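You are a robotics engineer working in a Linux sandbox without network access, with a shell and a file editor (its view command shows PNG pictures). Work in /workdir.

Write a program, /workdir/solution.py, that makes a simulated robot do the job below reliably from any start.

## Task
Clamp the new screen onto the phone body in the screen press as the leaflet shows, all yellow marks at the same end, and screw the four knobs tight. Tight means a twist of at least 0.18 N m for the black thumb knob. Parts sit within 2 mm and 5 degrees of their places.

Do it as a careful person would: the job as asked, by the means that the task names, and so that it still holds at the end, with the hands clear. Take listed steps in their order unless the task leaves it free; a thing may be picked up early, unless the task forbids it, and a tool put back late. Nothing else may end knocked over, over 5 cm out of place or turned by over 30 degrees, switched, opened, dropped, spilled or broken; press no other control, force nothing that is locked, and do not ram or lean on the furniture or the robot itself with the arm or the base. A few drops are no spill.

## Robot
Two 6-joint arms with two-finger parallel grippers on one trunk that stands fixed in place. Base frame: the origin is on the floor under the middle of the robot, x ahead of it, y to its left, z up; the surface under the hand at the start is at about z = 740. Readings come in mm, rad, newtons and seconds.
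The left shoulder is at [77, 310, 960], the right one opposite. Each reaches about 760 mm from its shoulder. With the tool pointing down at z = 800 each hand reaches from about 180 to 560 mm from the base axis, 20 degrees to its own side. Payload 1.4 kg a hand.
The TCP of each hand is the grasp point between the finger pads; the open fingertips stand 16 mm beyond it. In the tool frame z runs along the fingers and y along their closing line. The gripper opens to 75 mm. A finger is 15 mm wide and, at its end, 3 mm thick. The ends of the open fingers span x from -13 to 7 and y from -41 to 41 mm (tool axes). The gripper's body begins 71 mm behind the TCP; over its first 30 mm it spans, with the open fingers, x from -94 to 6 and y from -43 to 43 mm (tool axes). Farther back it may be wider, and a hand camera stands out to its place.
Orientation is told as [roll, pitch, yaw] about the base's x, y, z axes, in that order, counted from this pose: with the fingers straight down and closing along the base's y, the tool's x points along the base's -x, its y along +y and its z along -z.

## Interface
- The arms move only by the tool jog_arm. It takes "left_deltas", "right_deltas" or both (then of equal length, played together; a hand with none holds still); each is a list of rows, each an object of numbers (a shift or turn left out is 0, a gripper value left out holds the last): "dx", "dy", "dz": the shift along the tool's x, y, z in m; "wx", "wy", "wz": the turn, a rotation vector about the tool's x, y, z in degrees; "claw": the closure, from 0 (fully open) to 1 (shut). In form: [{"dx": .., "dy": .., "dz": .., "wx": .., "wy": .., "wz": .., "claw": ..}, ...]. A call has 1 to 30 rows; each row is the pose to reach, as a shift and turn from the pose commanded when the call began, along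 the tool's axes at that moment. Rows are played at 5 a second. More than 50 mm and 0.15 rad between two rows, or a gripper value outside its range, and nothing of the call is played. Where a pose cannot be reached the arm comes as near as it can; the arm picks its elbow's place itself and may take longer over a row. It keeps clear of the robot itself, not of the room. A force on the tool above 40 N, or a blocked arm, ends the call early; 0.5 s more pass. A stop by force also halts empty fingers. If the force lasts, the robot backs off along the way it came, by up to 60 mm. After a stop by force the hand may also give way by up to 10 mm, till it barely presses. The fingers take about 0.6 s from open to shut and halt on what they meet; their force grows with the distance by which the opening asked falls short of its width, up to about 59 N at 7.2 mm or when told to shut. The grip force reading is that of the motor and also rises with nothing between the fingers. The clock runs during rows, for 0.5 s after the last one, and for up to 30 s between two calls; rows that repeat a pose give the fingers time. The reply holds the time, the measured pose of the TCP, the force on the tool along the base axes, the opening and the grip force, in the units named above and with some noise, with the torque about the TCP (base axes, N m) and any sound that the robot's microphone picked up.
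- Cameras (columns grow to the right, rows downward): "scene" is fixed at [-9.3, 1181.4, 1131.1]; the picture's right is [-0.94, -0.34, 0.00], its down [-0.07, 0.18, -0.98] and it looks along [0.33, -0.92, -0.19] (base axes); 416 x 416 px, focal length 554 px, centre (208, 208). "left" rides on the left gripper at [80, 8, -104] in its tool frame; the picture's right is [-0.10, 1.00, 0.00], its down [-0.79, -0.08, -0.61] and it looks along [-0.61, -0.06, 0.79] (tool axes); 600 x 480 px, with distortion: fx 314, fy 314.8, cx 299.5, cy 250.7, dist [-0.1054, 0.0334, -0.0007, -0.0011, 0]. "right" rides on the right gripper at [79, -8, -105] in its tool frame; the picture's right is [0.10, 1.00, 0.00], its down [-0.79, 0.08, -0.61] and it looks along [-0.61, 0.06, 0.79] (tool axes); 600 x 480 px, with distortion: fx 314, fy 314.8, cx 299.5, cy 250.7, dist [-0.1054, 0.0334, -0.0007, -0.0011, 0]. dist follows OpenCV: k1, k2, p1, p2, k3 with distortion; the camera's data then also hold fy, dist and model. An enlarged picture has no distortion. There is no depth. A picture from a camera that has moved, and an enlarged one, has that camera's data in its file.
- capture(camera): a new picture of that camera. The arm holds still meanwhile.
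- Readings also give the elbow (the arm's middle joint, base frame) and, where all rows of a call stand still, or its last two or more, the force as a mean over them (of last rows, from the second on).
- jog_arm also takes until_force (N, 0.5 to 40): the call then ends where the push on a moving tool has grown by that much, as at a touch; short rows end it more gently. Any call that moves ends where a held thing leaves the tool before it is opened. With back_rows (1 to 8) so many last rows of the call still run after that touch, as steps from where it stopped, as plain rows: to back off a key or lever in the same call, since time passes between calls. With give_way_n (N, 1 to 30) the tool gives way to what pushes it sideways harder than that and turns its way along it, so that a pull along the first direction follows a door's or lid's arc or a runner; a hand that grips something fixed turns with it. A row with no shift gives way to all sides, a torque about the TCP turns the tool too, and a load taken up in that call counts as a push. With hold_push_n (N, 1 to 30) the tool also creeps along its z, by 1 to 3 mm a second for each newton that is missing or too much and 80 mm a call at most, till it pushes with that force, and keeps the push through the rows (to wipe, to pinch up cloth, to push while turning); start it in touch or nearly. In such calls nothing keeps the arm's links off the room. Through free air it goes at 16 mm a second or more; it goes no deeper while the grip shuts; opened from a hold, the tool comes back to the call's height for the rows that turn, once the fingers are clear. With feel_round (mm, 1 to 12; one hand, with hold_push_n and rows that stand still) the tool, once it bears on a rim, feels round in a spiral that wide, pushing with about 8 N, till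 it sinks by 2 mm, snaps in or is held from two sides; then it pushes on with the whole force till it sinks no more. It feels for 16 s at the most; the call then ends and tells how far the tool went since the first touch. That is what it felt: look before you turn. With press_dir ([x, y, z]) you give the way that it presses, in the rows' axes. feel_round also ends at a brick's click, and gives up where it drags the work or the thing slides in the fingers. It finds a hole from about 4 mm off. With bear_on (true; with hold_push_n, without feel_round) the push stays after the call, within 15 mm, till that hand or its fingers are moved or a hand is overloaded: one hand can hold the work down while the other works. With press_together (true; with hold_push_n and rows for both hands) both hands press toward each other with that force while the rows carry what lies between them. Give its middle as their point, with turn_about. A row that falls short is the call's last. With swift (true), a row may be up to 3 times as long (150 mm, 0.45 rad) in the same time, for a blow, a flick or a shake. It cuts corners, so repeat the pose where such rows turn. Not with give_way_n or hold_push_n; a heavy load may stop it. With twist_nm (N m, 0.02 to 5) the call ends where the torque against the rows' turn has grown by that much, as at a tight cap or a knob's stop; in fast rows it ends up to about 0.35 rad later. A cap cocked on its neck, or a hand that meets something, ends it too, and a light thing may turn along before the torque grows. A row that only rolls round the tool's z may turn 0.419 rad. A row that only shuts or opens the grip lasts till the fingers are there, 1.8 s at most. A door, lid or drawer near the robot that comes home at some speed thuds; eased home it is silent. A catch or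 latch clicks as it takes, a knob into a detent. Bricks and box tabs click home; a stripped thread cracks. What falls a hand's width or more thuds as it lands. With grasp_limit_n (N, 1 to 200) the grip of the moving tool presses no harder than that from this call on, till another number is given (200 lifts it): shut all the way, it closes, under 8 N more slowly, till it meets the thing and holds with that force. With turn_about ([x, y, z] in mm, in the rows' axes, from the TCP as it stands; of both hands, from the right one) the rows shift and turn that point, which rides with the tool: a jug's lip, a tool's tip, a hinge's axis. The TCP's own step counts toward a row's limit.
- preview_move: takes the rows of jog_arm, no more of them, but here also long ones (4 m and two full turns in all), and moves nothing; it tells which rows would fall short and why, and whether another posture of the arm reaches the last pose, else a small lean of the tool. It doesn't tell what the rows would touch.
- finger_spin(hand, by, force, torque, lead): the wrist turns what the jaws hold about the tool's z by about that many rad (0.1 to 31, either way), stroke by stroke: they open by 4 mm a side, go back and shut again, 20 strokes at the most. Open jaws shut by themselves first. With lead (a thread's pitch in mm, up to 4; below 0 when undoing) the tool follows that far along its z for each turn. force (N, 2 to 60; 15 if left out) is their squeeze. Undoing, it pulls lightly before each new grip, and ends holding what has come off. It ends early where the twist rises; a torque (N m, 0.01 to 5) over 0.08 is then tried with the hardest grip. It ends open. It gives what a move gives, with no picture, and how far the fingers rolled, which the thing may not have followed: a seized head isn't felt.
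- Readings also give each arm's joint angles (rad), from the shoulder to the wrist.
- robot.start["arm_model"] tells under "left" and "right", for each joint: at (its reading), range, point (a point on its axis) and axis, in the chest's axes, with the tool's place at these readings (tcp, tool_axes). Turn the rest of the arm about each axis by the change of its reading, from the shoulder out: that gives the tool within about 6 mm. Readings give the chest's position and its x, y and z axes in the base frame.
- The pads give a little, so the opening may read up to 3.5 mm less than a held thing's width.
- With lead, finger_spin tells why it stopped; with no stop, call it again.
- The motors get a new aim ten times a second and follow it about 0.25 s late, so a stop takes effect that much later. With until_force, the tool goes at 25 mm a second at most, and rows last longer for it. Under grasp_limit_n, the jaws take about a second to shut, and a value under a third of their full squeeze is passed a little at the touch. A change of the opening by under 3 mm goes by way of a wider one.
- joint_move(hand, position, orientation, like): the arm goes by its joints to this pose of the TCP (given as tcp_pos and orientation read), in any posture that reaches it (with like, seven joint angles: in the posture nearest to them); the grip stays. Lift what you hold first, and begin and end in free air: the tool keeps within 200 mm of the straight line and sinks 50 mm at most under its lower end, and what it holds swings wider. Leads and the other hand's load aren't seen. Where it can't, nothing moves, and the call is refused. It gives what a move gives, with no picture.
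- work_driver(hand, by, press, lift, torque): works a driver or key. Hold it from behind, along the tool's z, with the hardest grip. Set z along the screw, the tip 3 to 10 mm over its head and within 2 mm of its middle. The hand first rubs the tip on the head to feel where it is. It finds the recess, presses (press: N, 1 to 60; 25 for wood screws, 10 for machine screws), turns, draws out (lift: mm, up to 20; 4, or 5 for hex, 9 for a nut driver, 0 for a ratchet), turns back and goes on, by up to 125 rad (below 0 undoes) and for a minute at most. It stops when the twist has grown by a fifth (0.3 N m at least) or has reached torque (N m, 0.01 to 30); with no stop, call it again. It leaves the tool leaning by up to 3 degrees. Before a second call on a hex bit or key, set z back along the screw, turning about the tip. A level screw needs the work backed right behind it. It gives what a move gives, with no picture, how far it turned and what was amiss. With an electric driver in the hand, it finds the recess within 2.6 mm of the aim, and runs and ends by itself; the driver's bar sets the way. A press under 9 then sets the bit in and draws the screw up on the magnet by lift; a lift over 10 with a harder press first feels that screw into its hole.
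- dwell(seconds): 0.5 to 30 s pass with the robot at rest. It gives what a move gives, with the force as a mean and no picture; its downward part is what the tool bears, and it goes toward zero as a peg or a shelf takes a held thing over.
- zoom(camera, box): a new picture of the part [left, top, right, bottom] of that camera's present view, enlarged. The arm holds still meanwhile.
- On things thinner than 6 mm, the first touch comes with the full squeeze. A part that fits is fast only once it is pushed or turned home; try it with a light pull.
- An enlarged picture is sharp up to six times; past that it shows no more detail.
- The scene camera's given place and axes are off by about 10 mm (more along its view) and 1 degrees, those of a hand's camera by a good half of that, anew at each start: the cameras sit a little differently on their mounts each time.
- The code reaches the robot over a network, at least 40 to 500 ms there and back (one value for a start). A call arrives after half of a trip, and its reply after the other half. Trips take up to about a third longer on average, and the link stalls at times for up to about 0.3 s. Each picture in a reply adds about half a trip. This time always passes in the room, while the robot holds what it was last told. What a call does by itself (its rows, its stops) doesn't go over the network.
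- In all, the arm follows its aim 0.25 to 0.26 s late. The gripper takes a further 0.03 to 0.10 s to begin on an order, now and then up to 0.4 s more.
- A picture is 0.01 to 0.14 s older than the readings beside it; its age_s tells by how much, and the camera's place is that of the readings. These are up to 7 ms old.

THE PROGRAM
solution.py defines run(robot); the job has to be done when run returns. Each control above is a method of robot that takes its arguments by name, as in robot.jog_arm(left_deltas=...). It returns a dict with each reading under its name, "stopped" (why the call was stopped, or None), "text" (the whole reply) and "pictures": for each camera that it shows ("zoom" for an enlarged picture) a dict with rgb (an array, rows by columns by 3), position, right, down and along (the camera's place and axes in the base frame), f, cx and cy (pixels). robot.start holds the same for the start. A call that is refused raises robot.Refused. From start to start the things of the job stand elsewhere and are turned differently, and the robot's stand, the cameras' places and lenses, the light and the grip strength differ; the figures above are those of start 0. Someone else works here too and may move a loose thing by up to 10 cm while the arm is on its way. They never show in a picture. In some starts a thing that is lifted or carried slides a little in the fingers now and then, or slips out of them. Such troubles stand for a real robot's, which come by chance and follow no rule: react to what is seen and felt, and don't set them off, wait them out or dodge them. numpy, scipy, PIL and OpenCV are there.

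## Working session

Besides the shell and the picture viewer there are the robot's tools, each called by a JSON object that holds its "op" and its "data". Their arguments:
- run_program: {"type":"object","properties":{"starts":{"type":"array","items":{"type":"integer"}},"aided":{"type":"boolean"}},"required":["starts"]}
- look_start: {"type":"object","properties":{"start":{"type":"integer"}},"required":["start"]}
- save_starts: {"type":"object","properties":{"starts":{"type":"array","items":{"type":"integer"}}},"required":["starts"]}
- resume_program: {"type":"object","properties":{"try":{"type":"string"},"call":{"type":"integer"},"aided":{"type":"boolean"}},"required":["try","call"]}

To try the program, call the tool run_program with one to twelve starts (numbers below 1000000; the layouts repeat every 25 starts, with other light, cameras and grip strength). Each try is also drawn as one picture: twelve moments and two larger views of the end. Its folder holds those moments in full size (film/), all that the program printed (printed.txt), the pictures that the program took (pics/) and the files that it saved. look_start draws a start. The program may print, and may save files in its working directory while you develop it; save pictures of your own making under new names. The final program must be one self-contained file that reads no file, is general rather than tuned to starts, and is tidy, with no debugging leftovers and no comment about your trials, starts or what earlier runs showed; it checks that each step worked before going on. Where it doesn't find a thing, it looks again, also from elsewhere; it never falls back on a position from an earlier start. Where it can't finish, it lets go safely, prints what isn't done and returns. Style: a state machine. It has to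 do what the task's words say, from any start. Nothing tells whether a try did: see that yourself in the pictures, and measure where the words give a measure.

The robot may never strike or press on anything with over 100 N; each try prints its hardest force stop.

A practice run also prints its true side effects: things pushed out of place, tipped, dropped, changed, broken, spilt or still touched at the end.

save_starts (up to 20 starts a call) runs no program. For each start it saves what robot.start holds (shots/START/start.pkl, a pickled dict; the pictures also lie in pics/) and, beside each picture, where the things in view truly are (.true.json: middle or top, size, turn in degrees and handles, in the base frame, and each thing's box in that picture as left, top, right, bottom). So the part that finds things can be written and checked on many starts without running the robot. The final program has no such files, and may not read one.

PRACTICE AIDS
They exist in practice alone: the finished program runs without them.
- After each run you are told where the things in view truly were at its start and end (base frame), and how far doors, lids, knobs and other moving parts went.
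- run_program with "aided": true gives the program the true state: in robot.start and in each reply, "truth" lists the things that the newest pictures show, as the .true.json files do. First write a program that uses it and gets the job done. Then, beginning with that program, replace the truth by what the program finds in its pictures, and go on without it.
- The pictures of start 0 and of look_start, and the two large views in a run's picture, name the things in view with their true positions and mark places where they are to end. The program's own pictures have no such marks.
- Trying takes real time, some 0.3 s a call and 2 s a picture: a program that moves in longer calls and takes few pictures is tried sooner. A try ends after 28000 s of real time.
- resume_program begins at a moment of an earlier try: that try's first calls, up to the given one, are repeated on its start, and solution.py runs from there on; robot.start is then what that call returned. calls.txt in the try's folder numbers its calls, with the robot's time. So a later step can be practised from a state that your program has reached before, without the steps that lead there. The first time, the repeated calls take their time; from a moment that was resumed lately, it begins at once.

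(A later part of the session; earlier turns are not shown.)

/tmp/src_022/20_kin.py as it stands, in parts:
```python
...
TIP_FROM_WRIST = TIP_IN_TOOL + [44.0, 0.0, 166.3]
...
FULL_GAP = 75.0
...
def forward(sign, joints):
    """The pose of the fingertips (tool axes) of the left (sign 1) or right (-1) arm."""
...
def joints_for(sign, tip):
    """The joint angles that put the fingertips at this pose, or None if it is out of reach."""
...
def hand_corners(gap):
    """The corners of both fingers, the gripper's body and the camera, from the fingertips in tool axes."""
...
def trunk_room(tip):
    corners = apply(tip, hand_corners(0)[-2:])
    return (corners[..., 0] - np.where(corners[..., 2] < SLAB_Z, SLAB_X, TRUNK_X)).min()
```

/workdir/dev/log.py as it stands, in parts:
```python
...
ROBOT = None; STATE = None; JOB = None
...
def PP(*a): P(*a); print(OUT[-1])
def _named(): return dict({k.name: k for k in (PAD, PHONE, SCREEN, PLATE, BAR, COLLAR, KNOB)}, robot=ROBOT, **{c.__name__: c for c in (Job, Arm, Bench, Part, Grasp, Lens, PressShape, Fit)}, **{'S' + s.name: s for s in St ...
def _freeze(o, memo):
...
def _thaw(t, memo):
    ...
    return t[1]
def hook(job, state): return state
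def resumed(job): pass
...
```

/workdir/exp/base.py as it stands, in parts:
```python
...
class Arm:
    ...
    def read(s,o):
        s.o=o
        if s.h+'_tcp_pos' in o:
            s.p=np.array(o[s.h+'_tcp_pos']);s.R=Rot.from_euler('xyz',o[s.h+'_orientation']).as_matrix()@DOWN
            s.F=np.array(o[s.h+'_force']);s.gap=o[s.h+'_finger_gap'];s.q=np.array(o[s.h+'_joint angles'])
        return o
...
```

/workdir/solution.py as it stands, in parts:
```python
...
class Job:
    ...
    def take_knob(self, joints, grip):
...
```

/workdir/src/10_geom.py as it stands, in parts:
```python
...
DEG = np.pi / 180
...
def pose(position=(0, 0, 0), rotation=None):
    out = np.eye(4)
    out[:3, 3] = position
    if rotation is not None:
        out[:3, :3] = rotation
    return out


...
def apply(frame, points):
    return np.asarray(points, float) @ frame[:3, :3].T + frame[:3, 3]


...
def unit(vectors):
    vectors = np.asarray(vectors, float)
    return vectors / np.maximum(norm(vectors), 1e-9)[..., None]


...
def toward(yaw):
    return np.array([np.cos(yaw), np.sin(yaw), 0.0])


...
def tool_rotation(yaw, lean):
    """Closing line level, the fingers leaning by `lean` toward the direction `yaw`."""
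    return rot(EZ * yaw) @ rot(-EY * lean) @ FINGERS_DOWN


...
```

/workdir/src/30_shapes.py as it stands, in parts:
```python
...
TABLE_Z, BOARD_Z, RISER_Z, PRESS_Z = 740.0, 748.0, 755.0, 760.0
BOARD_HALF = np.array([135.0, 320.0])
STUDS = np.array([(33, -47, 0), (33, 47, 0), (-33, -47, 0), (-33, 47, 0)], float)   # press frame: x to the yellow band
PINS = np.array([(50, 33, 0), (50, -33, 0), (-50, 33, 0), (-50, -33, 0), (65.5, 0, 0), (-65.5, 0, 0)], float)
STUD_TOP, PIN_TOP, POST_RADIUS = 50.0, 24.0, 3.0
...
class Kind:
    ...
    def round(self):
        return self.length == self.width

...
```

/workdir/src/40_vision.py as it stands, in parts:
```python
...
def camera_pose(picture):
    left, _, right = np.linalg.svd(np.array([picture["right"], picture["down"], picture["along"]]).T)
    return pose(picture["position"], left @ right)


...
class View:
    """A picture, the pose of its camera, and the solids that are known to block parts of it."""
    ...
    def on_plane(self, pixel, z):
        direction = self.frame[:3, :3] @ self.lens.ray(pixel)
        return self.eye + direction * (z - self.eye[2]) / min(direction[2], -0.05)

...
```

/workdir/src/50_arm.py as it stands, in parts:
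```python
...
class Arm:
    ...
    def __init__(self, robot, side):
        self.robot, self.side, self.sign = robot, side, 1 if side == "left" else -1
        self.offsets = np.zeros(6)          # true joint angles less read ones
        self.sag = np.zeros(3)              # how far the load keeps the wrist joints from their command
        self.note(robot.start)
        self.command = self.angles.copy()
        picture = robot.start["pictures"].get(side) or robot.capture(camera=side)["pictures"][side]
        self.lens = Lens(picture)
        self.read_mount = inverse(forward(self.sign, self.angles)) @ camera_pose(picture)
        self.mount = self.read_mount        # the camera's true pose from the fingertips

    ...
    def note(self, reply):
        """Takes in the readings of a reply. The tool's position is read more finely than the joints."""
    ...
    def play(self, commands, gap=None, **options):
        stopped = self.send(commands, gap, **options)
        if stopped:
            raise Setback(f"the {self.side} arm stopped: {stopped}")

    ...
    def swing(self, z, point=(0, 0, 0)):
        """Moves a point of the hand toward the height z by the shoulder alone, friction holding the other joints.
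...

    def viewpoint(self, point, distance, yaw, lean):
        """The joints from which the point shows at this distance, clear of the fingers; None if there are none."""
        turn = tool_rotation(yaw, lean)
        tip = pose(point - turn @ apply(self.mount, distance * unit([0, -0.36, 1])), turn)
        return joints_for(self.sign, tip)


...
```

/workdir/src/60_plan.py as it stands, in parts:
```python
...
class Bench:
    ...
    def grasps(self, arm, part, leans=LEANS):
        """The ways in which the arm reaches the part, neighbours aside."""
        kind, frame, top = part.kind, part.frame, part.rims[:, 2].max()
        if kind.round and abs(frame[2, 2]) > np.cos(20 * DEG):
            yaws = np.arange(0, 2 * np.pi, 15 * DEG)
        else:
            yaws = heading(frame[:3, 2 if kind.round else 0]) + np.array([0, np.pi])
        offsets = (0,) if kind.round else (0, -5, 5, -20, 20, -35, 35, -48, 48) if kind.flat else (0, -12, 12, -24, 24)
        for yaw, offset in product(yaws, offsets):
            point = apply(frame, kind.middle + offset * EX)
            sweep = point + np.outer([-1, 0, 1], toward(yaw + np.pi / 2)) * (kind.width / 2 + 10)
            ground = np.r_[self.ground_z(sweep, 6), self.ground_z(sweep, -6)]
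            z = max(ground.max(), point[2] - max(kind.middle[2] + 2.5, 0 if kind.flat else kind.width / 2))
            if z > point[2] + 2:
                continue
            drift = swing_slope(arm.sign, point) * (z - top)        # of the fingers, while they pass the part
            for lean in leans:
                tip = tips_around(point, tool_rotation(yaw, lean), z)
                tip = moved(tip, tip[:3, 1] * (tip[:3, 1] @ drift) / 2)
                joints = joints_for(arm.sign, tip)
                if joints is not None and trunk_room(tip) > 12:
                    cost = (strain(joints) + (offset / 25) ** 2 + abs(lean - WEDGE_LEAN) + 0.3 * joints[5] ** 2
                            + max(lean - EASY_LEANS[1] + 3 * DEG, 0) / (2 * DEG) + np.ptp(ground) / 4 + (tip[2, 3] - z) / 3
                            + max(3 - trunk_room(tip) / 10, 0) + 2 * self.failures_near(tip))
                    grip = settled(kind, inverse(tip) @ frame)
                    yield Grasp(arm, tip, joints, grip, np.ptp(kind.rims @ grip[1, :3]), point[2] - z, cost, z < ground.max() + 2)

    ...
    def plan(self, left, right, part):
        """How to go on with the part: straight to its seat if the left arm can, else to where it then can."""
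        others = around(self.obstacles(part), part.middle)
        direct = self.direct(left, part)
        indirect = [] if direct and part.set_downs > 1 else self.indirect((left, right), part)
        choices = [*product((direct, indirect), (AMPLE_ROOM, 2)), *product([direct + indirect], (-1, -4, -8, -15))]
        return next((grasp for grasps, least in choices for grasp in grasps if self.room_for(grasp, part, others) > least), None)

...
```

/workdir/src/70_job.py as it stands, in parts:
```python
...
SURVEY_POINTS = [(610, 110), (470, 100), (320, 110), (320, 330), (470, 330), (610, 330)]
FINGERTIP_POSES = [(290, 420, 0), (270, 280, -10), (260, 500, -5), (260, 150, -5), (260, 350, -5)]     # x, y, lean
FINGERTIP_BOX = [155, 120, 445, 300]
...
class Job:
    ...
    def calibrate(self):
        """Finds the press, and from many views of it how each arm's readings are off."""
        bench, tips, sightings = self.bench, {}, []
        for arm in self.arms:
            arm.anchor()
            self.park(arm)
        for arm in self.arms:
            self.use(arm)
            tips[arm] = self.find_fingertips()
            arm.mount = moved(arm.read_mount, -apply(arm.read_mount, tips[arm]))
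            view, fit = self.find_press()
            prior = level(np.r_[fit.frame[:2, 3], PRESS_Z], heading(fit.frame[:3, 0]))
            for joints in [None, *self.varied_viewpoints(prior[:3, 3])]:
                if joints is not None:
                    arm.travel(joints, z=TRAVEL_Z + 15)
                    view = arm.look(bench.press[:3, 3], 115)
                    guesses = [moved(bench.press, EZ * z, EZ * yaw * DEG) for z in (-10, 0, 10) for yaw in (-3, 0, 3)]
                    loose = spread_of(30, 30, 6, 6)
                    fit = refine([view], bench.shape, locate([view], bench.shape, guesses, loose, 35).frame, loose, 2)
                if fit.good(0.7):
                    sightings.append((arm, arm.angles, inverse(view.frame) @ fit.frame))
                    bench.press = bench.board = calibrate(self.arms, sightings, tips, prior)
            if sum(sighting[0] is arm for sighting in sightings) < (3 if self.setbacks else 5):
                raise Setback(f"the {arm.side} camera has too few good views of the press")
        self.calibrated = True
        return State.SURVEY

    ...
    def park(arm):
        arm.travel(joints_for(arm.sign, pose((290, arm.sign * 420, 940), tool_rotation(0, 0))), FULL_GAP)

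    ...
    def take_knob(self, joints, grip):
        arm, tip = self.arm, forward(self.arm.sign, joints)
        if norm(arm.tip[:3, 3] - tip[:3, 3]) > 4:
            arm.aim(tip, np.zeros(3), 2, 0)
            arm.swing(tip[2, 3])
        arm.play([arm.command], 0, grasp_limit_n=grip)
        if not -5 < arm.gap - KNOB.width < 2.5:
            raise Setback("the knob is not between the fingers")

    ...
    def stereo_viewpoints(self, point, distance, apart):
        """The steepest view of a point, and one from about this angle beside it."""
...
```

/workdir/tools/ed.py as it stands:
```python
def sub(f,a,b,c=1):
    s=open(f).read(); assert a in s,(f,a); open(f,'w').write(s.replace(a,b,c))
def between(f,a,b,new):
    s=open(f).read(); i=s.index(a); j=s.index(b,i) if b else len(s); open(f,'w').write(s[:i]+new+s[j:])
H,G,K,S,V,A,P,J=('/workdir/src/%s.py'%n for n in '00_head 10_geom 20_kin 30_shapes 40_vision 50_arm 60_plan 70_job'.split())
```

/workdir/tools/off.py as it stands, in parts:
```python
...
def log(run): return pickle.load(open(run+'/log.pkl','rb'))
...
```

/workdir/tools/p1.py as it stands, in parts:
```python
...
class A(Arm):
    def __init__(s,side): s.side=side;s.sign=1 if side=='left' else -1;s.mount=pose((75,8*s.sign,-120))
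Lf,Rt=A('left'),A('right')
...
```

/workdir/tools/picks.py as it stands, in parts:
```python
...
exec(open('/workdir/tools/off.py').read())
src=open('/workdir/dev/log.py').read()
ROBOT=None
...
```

View /tmp/m.png

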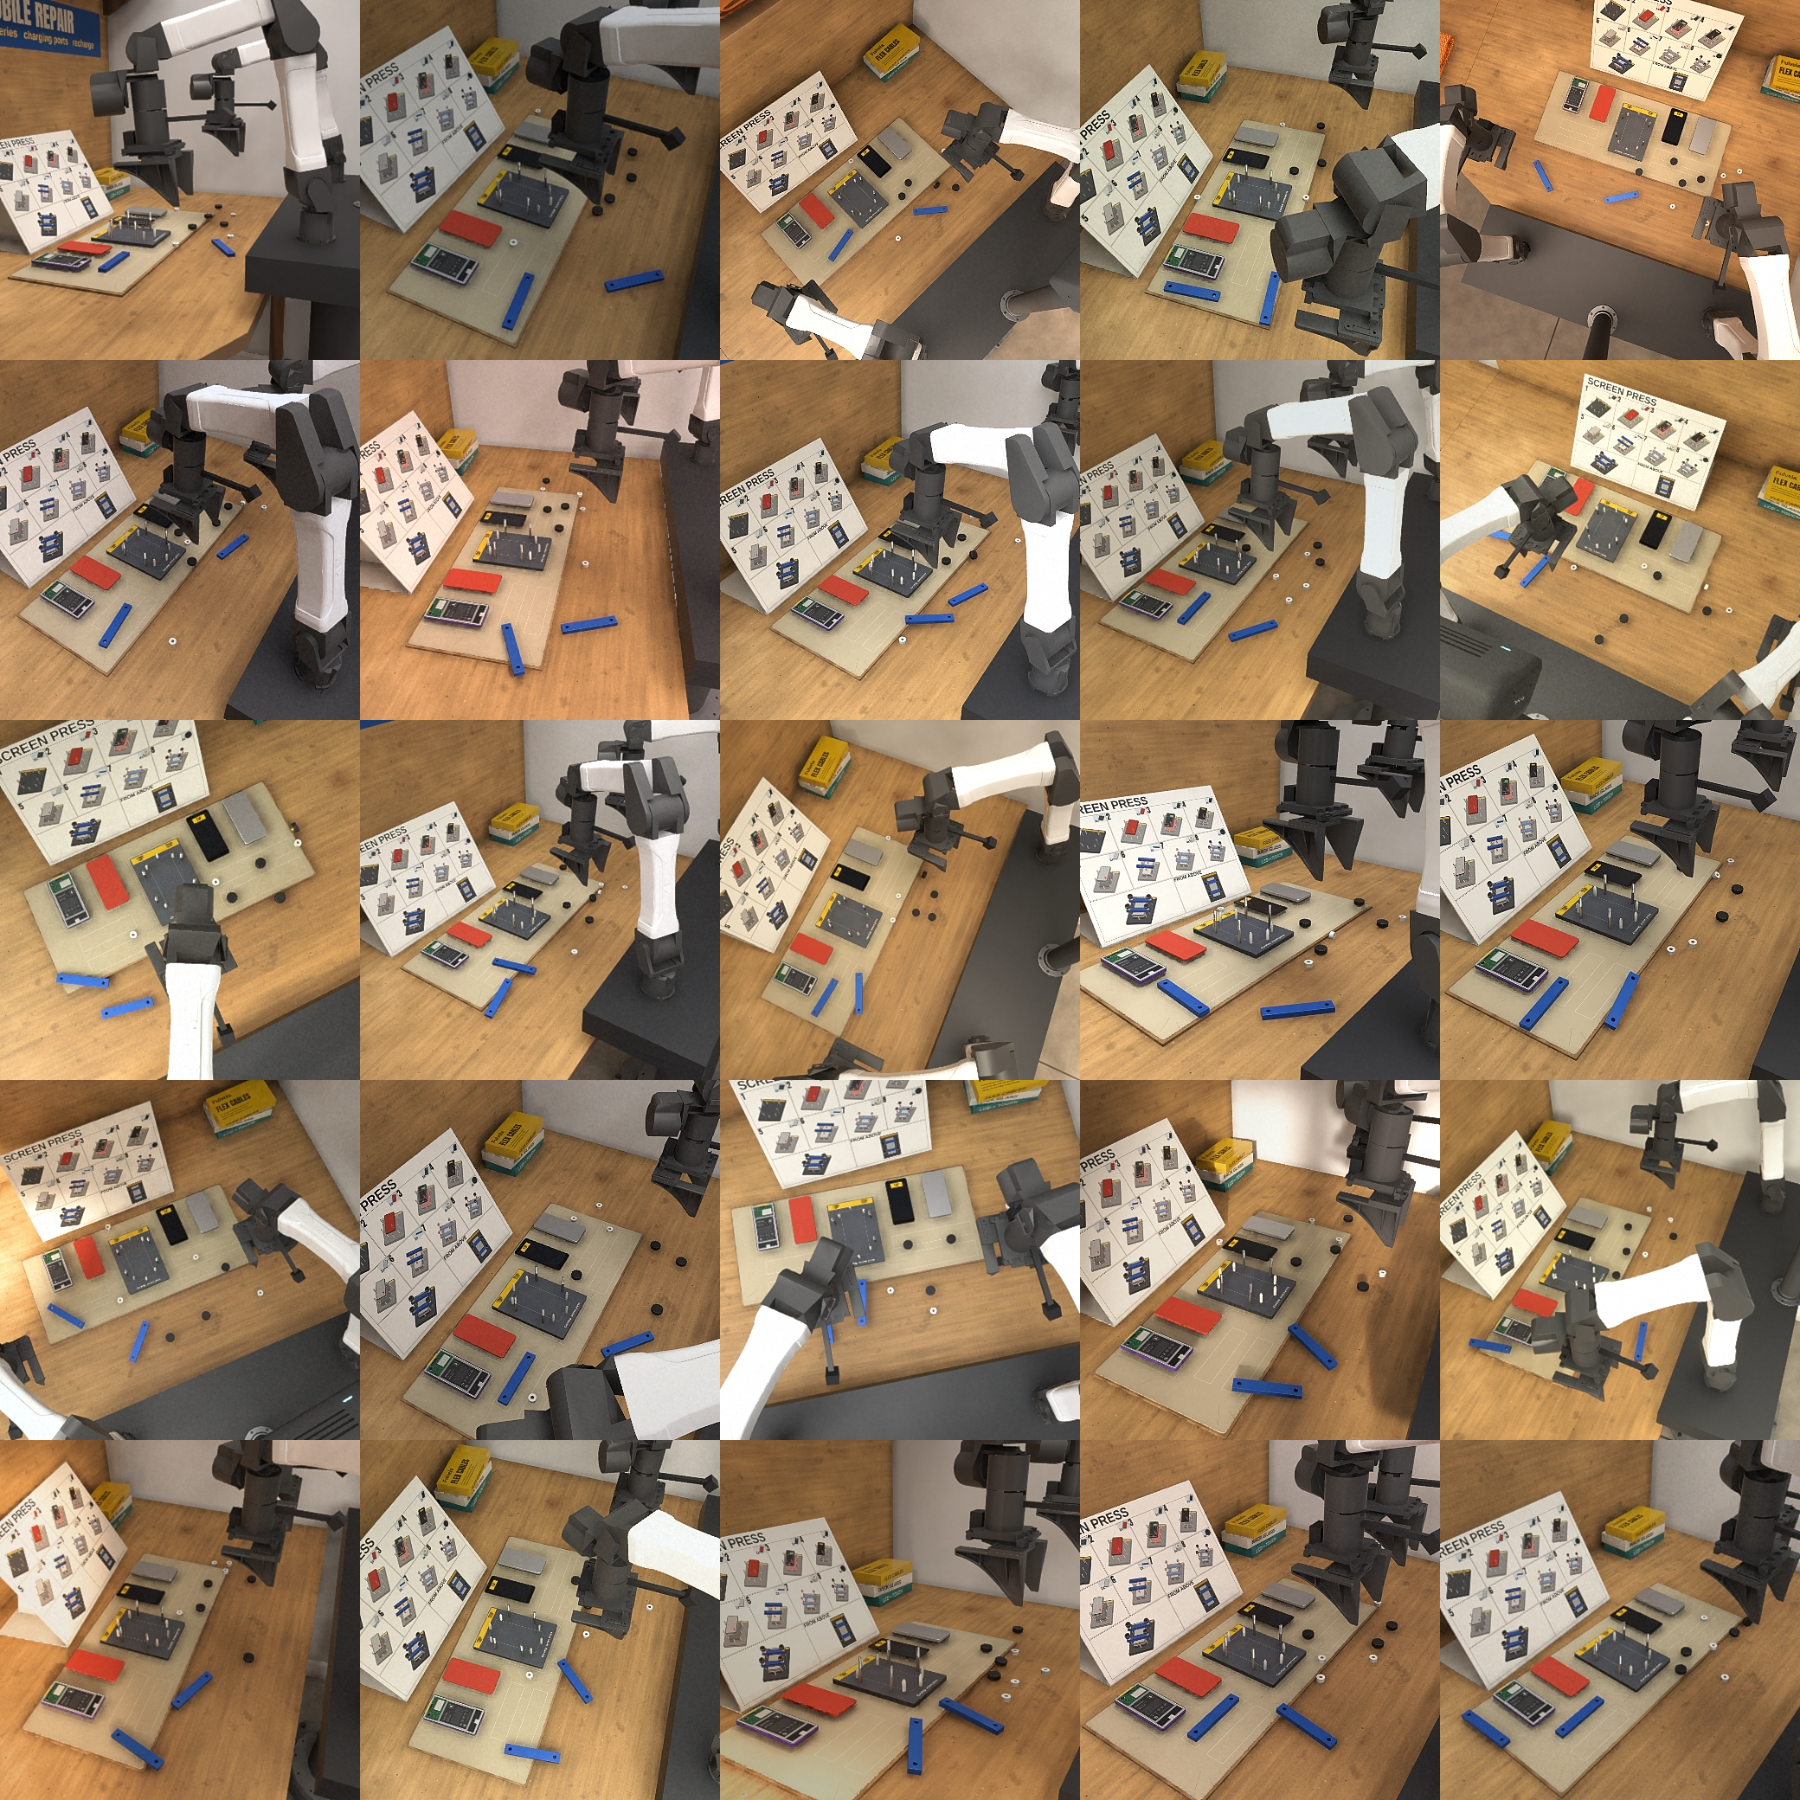

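```bash
cd /workdir && python3 - <<'E'
exec(open('/workdir/tools/off.py').read())
np.set_printoptions(precision=0)
for s,pts in {6:[(540,455),(670,478)],19:[(1660,1138)],2:[(960,62),(1050,120)],22:[(1030,1600)],21:[(560,1500)],17:[(1030,1130)]}.items():
    p=json.load(open('shots/%d/pics/000_scene.json'%s));p['rgb']=cv2.imread('shots/%d/pics/000_scene.png'%s)
    v=View(p,camera_pose(p));k=p['rgb'].shape[0]/360
    print(s,[v.on_plane((np.array(q)%360)*k,740) for q in pts])
def bulk(sign,j):
    tip=forward(sign,j);w=apply(tip,-TIP_FROM_WRIST)
    return (w+65*toward(j[0]))[1]-50, apply(tip,hand_corners(75))[...,1].min()
for r in ('022_start9','022_start22','022_start20','021_start11','018_start5','018_start14','022_start17','022_start13','022_start1'):
    L=[e for e in log('runs/'+r) if e['kind']=='sent' and e['side']=='right' and e['n']<1500]
    B=[(*bulk(-1,e['angles']),e['state'],e['n']) for e in L]
    print(r,[(int(b[0]),b[2][:4],b[3]) for b in sorted(B)[:3]],[(int(b[1]),b[2][:4],b[3]) for b in sorted(B,key=lambda b:b[1])[:2]])
print(bulk(-1,joints_for(-1,pose((290,-420,940),tool_rotation(0,0)))))
for s in range(25):
    st=pickle.load(open('shots/%d/start.pkl'%s,'rb'));print(s,int(st['right_tcp_pos'][1]),end=' | ')
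E
```

```text
6 [array([ 566., -484.,  740.]), array([ 109., -390.,  740.])]
19 [array([ 519., -598.,  740.])]
2 [array([ 675., -535.,  740.]), array([ 282., -597.,  740.])]
22 [array([ 456., -495.,  740.])]
21 [array([ 577., -400.,  740.])]
17 [array([ 733., -494.,  740.])]
022_start9 [(-568, 'MEAS', 423), (-564, 'MEAS', 416), (-564, 'RECO', 417)] [(-552, 'MEAS', 416), (-552, 'MEAS', 423)]
022_start22 [(-496, 'CALI', 28), (-495, 'PICK', 320), (-495, 'PICK', 559)] [(-483, 'CALI', 4), (-483, 'CALI', 28)]
022_start20 [(-494, 'CALI', 28), (-492, 'CALI', 4), (-490, 'SURV', 172)] [(-482, 'CALI', 28), (-481, 'CALI', 4)]
021_start11 [(-495, 'CALI', 28), (-492, 'CALI', 4), (-490, 'LEAV', 1378)] [(-482, 'CALI', 28), (-481, 'CALI', 4)]
018_start5 [(-494, 'CALI', 28), (-492, 'CALI', 4), (-489, 'LEAV', 1376)] [(-483, 'LEAV', 1376), (-482, 'PICK', 300)]
018_start14 [(-495, 'LEAV', 1340), (-495, 'CALI', 28), (-495, 'CALI', 4)] [(-484, 'CALI', 4), (-483, 'CALI', 28)]
022_start17 [(-495, 'CALI', 28), (-494, 'CALI', 4), (-491, 'LEAV', 1313)] [(-483, 'CALI', 28), (-482, 'CALI', 4)]
022_start13 [(-507, 'MEAS', 1391), (-507, 'MEAS', 1467), (-506, 'MEAS', 1045)] [(-487, 'MEAS', 1391), (-487, 'MEAS', 479)]
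022_start1 [(-496, 'CALI', 28), (-495, 'CALI', 4), (-484, 'LEAV', 1213)] [(-484, 'CALI', 4), (-483, 'CALI', 28)]
(np.float64(-495.68222233478014), np.float64(-483.5))
0 -126 | 1 -91 | 2 -163 | 3 -111 | 4 -189 | 5 -59 | 6 -166 | 7 -456 | 8 -61 | 9 -442 | 10 -434 | 11 -150 | 12 -113 | 13 -132 | 14 -129 | 15 -189 | 16 -141 | 17 -252 | 18 -120 | 19 -198 | 20 -126 | 21 -151 | 22 -84 | 23 -88 | 24 -189 | 
```

```bash
cd /workdir && python3 - <<'E'
exec(open('/workdir/tools/off.py').read())
np.set_printoptions(precision=0)
for r in (20,7,9,17,1,12,21,24,15):
    L=[e for e in log('runs/022_start%d'%r) if e['kind']=='sent' and e['state'] in('TIGHTEN','RUN_DOWN') and e['tag']=='swing']
    G=np.array([(e['command']-e['angles'])[1:3]*1e3 for e in L])
    print(r,'sh',np.percentile(G[:,0],[0,50,100]),'el',np.percentile(G[:,1],[0,50,100]),'slope %.2f'%np.polyfit(G[:,1],G[:,0],1)[0])
np.set_printoptions(precision=2)
for e in log('runs/022_start15'):
    if e['kind']=='sent' and (886<=e['n']<=896 or 956<=e['n']<=961): print(e['n'],e['tag'],e['command'],((e['command']-e['angles'])*1e3).round())
E
```

```text
20 sh [15. 27. 36.] el [-20.  -3.   8.] slope -0.25
7 sh [-36.  20.  35.] el [-37. -21.  -3.] slope 1.97
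9 sh [-3. 10. 31.] el [-10.  27.  48.] slope -0.50
17 sh [-47.  11.  27.] el [-4. 25. 54.] slope -0.22
1 sh [-35.  18.  27.] el [-3. 10. 21.] slope -0.00
12 sh [ 9. 17. 26.] el [-3.  8. 15.] slope -0.13
21 sh [14. 20. 33.] el [-17.   3.  15.] slope -0.35
24 sh [-29.  29.  40.] el [-44. -32.  -7.] slope 1.76
15 sh [20. 28. 50.] el [-38. -17.   2.] slope -0.33
886 turn_knob [-0.31  0.83  1.29  0.87 -0.29  1.1 ] [  5.  41. -35.  34.   4.  26.]
887 relax [-0.31  0.79  1.32  0.84 -0.29  1.07] [ 1.  5. -6.  6.  2. -8.]
888 set_gap [-0.32  0.79  1.33  0.83 -0.29  1.08] [  0.   2. -13.   3.  -0.   1.]
889 follow [-0.58  0.89  1.06  0.96  0.45 -1.18] [ -8.  22. -34.   1.   8.  -7.]
891 follow [-0.58  0.89  1.05  0.96  0.45 -1.18] [ -8.  21. -33.   1.   6.  -2.]
892 aim [-0.58  0.87  1.05  0.93  0.42 -1.17] [ -8.   1. -30.   3.   2.  -5.]
893 swing [-0.58  0.96  1.05  0.93  0.42 -1.17] [ -7.  50. -31.   6.   2.  -6.]
894 take_knob [-0.58  0.96  1.05  0.93  0.42 -1.17] [-14.  47. -29.  14. -24.  -7.]
895 set_gap [-0.57  0.91  1.08  0.92  0.45 -1.17] [ -3.   2. -31.   8.   4.   0.]
896 follow [-0.57  0.88  1.03  1.03  0.44 -1.17] [ -2.   9. -25.   4.   0.  -0.]
956 set_gap [-0.36  0.75  1.46  0.32  0.34 -0.44] [-1. -0.  0.  1.  1.  0.]
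957 follow [-0.53  0.9   1.12  0.54  0.39 -0.56] [-8. -2.  5. -0.  8. -5.]
959 aim [-0.53  0.9   1.12  0.55  0.35 -0.56] [-7. -0.  5. -5.  1. -1.]
960 swing [-0.53  0.97  1.12  0.55  0.35 -0.56] [-7. 27.  1. -3.  1. -1.]
961 take_knob [-0.53  0.97  1.12  0.55  0.35 -0.56] [-6. 26.  0.  0.  4. -1.]
```

```bash
cd /workdir && python3 - <<'E'
exec(open('/workdir/tools/off.py').read())
np.set_printoptions(precision=0)
import re
for r in (20,7,9,17,1,12,21,24,15):
    L=[e for e in log('runs/022_start%d'%r) if e['kind']=='sent' and e['state'] in('INSERT','START_KNOB') and e['tag']=='swing']
    G=np.array([(e['command']-e['angles'])[1:3]*1e3 for e in L]);G=G[G[:,0]>0]
    T=open('runs/022_start%d/out.txt'%r).read()
    n=[b.count('REL touch_down') for b in re.split(r'\] (?:INSERT|START_KNOB) ',T)[1:]]
    print(r,'sh',np.percentile(G[:,0],[0,50,100]),'el',np.percentile(G[:,1],[0,50,100]),n)
E
```

```text
20 sh [21. 32. 45.] el [-22.  -4.  30.] [1, 0, 1, 1, 1, 2, 4, 1, 1, 2, 1, 1, 1, 1, 2]
7 sh [16. 30. 51.] el [-45.  -7.  35.] [1, 1, 1, 1, 1, 3, 1, 4, 1, 1, 1, 1, 3, 1]
9 sh [18. 30. 59.] el [-28.  -2.  17.] [1, 1, 1, 1, 1, 6, 1, 2, 1, 1, 1, 1, 1, 1]
17 sh [16. 29. 48.] el [-22.   0.  22.] [1, 1, 1, 1, 4, 2, 1, 1, 1, 1, 1, 1, 1, 1]
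1 sh [18. 27. 44.] el [-8.  2. 14.] [1, 1, 1, 1, 3, 2, 1, 1, 1, 1, 1, 1, 1, 1]
12 sh [15. 27. 42.] el [-14.   0.  15.] [1, 1, 1, 1, 1, 1, 1, 1, 1, 1, 1, 1, 3, 1]
21 sh [19. 35. 44.] el [-33.  -2.   7.] [1, 1, 1, 1, 0, 1, 3, 1, 1, 4, 4, 1, 4, 1, 1]
24 sh [24. 30. 46.] el [-39. -18.  -1.] [1, 1, 1, 1, 1, 4, 1, 1, 1, 1, 1, 1, 2, 1]
15 sh [17. 28. 38.] el [-34.  -9.   2.] [1, 1, 1, 1, 1, 1, 1, 1, 2, 2, 1, 1, 1, 1, 1]
```

```bash
cd /workdir && cat > /tmp/e4.py <<'E'
exec(open('tools/ed.py').read())
s=open(K).read().rstrip('\n')+'''


def rightmost(tip, joints):
    """The least y of the hand and of the wrist's motors."""
    motors = apply(tip, -TIP_FROM_WRIST) + 65 * toward(joints[0])
    return min(motors[1] - 50, apply(tip, hand_corners(FULL_GAP))[..., 1].min())


'''
open(K,'w').write(s)
sub(S,"BOARD_HALF = np.array([135.0, 320.0])\n","BOARD_HALF = np.array([135.0, 320.0])\nCLEAR_OF_WALL = 640.0       # so far to the right of the board's middle the room is free\n")
sub(A,'''        self.note(robot.start)
''','''        self.least_y = -490.0               # how far to the right it may go
        self.note(robot.start)
''')
sub(A,'''    def viewpoint(self, point, distance, yaw, lean):''','''    def posture(self, tip):
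        """The joints for this pose of the fingertips; None if it is out of reach or too near the wall."""
        joints = joints_for(self.sign, tip)
        return joints if joints is not None and rightmost(tip, joints) > self.least_y else None

    def viewpoint(self, point, distance, yaw, lean):''')
sub(A,'''        tip = pose(point - turn @ apply(self.mount, distance * unit([0, -0.36, 1])), turn)
        return joints_for(self.sign, tip)
''','''        return self.posture(pose(point - turn @ apply(self.mount, distance * unit([0, -0.36, 1])), turn))
''')
sub(P,'''                joints = joints_for(arm.sign, tip)
                if joints is not None and trunk_room(tip) > 12:''','''                joints = arm.posture(tip)
                if joints is not None and trunk_room(tip) > 12:''')
sub(J,'''        self.calibrated = True
''','''        self.right.least_y = bench.board[1, 3] - CLEAR_OF_WALL
        self.calibrated = True
''')
sub(J,"[(290, 420, 0), (270, 280, -10), (260, 500, -5), (260, 150, -5), (260, 350, -5)]","[(290, 405, 0), (260, 350, -5), (270, 280, -10), (260, 215, -5), (260, 150, -5)]")
sub(J,"pose((290, arm.sign * 420, 940)","pose((290, arm.sign * 405, 940)")
sub(J,'''            arm.swing(tip[2, 3])
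        arm.play([arm.command], 0''','''            arm.swing(tip[2, 3])
            if arm.tip[2, 3] > tip[2, 3] + 4:
                arm.swing(2 * tip[2, 3] - arm.tip[2, 3])
        arm.play([arm.command], 0''')
sub('tools/p1.py',"s.mount=","s.least_y=-490;s.mount=")
E
python3 /tmp/e4.py; python3 tools/lint.py | grep -v "unused local"; python3 - <<'E'
exec(open('/workdir/tools/off.py').read())
src=open('/workdir/dev/log.py').read();ROBOT=None
exec(src[src.index('def _named'):src.index('def hook')]); _NAMED=_named()
for x,y,l in FINGERTIP_POSES:
    for s in (1,-1):
        t=pose((x,s*y,940),tool_rotation(0,l*DEG));j=joints_for(s,t);print(None if j is None else (j.round(2).tolist(),round(rightmost(t,j)),round(trunk_room(t))),end=' ')
    print()
for e in log('runs/022_start9'):
    if e['kind']=='state' and e['n']==413 and e['name']=='MEASURE':
        job=_thaw(e['job'],{});job.arm=job.right;job.left.least_y=-490
        job.right.least_y=job.bench.board[1,3]-CLEAR_OF_WALL;print(job.right.least_y)
        for j in job.stereo_viewpoints(job.part.middle,229,30*DEG): print(j,rightmost(forward(-1,j),j))
        g=job.bench.plan(job.left,job.right,job.part);print(g.joints,rightmost(g.tip,g.joints))
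for r in (20,7,9,17,1,12,21,24,15,22,13,18):
    e=[e for e in log('runs/022_start%d'%r) if e['kind']=='state' and e['name']=='SURVEY'][0];print(r,_thaw(e['job'],{}).bench.board[:2,3].round(),end=' ')
print('t' in pickle.load(open('shots/0/start.pkl','rb')))
E
```

```text
unused globals []
unused methods []
unknown attrs ['CELL', 'CORNER', 'SIZE']
long lines 2 lines 1964
([0.36, 0.1, 1.81, 1.23, 0.0, 0.36], 342, 60) ([-0.36, 0.1, 1.81, 1.23, 0.0, -0.36], -478, 60) 
([0.19, 0.02, 1.92, 1.29, 0.02, 0.19], 286, 41) ([-0.19, 0.02, 1.92, 1.29, -0.02, -0.19], -414, 41) 
([-0.07, 0.13, 1.83, 1.35, -0.01, -0.07], 216, 62) ([0.07, 0.13, 1.83, 1.35, 0.01, 0.07], -344, 62) 
([-0.31, 0.05, 1.89, 1.28, -0.03, -0.31], 145, 41) ([0.31, 0.05, 1.89, 1.28, 0.03, 0.31], -278, 41) 
([-0.52, 0.15, 1.78, 1.29, -0.04, -0.51], 68, 41) ([0.52, 0.15, 1.78, 1.29, 0.04, 0.51], -214, 41) 
-557.332171458064
[-0.3   0.91  0.99  1.24  0.   -0.01] -511.5734128741342
[-0.24  0.59  1.53  0.9  -0.23  1.09] -483.70527084999463
[-0.29  0.75  1.71  0.36  0.01 -0.03] -498.5904104328117
20 [588. 142.] 7 [546.  87.] 9 [538.  83.] 17 [546.  46.] 1 [532.  90.] 12 [532.  96.] 21 [550.  93.] 24 [542.  96.] 15 [534.  95.] 22 [544. 154.] 13 [539. 115.] 18 [539.  95.] True
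```

```bash
cd /workdir && sed -i 's/CLEAR_OF_WALL = 640.0 /CLEAR_OF_WALL = 625.0 /' src/30_shapes.py && echo 'MOST_SECONDS = 3600' > exp/cap.py && tools/b.sh exp/f1.py exp/cap.py && grep -n "MOST_SECONDS\|CLEAR_OF_WALL" solution.py && rm -rf /tmp/src_023 && cp -r src /tmp/src_023
python3 tools/p1.py 9 | cut -c1-400
```

```text
244:CLEAR_OF_WALL = 625.0       # so far to the right of the board's middle the room is free
1377:MOST_SETBACKS, MOST_SURVEYS, MOST_ROUNDS, MOST_SECONDS = 40, 6, 14, 4400
1408:        return max(self.setbacks / MOST_SETBACKS, *(arm.time / MOST_SECONDS for arm in self.arms))
1440:        self.right.least_y = bench.board[1, 3] - CLEAR_OF_WALL
2055:            if state is State.END or ROBOT.t > MOST_SECONDS * 1.12: break
2094:MOST_SECONDS = 3600
9 17s red l(y0 l24 c0.1) | pho l(y0 l21 c0.1) | scr l(y0 l33 c3.0) | pre r(y0 l27 c0.2)>310,78 l(y-80 l18 c0.1) | cla l(y-12 l18 c0.6) | cla NONE[392.  366.  745.1]101.0 | col l(y0 l39 c-0.1) | col r(y-90 l12 c1.0)>340,20 l(y-45 l21 c-0.5) | col r(y0 l18 c0.0)>340,20 l(y-45 l18 c0.6) | col l(y-45 l21 c0.7) | kno l(y-60 l24 c-0.4) s120/l36/j1.07/1.05 | kno l(y-45 l33 c-0.3) s72/l36/j1.10/1.05 | kno
```

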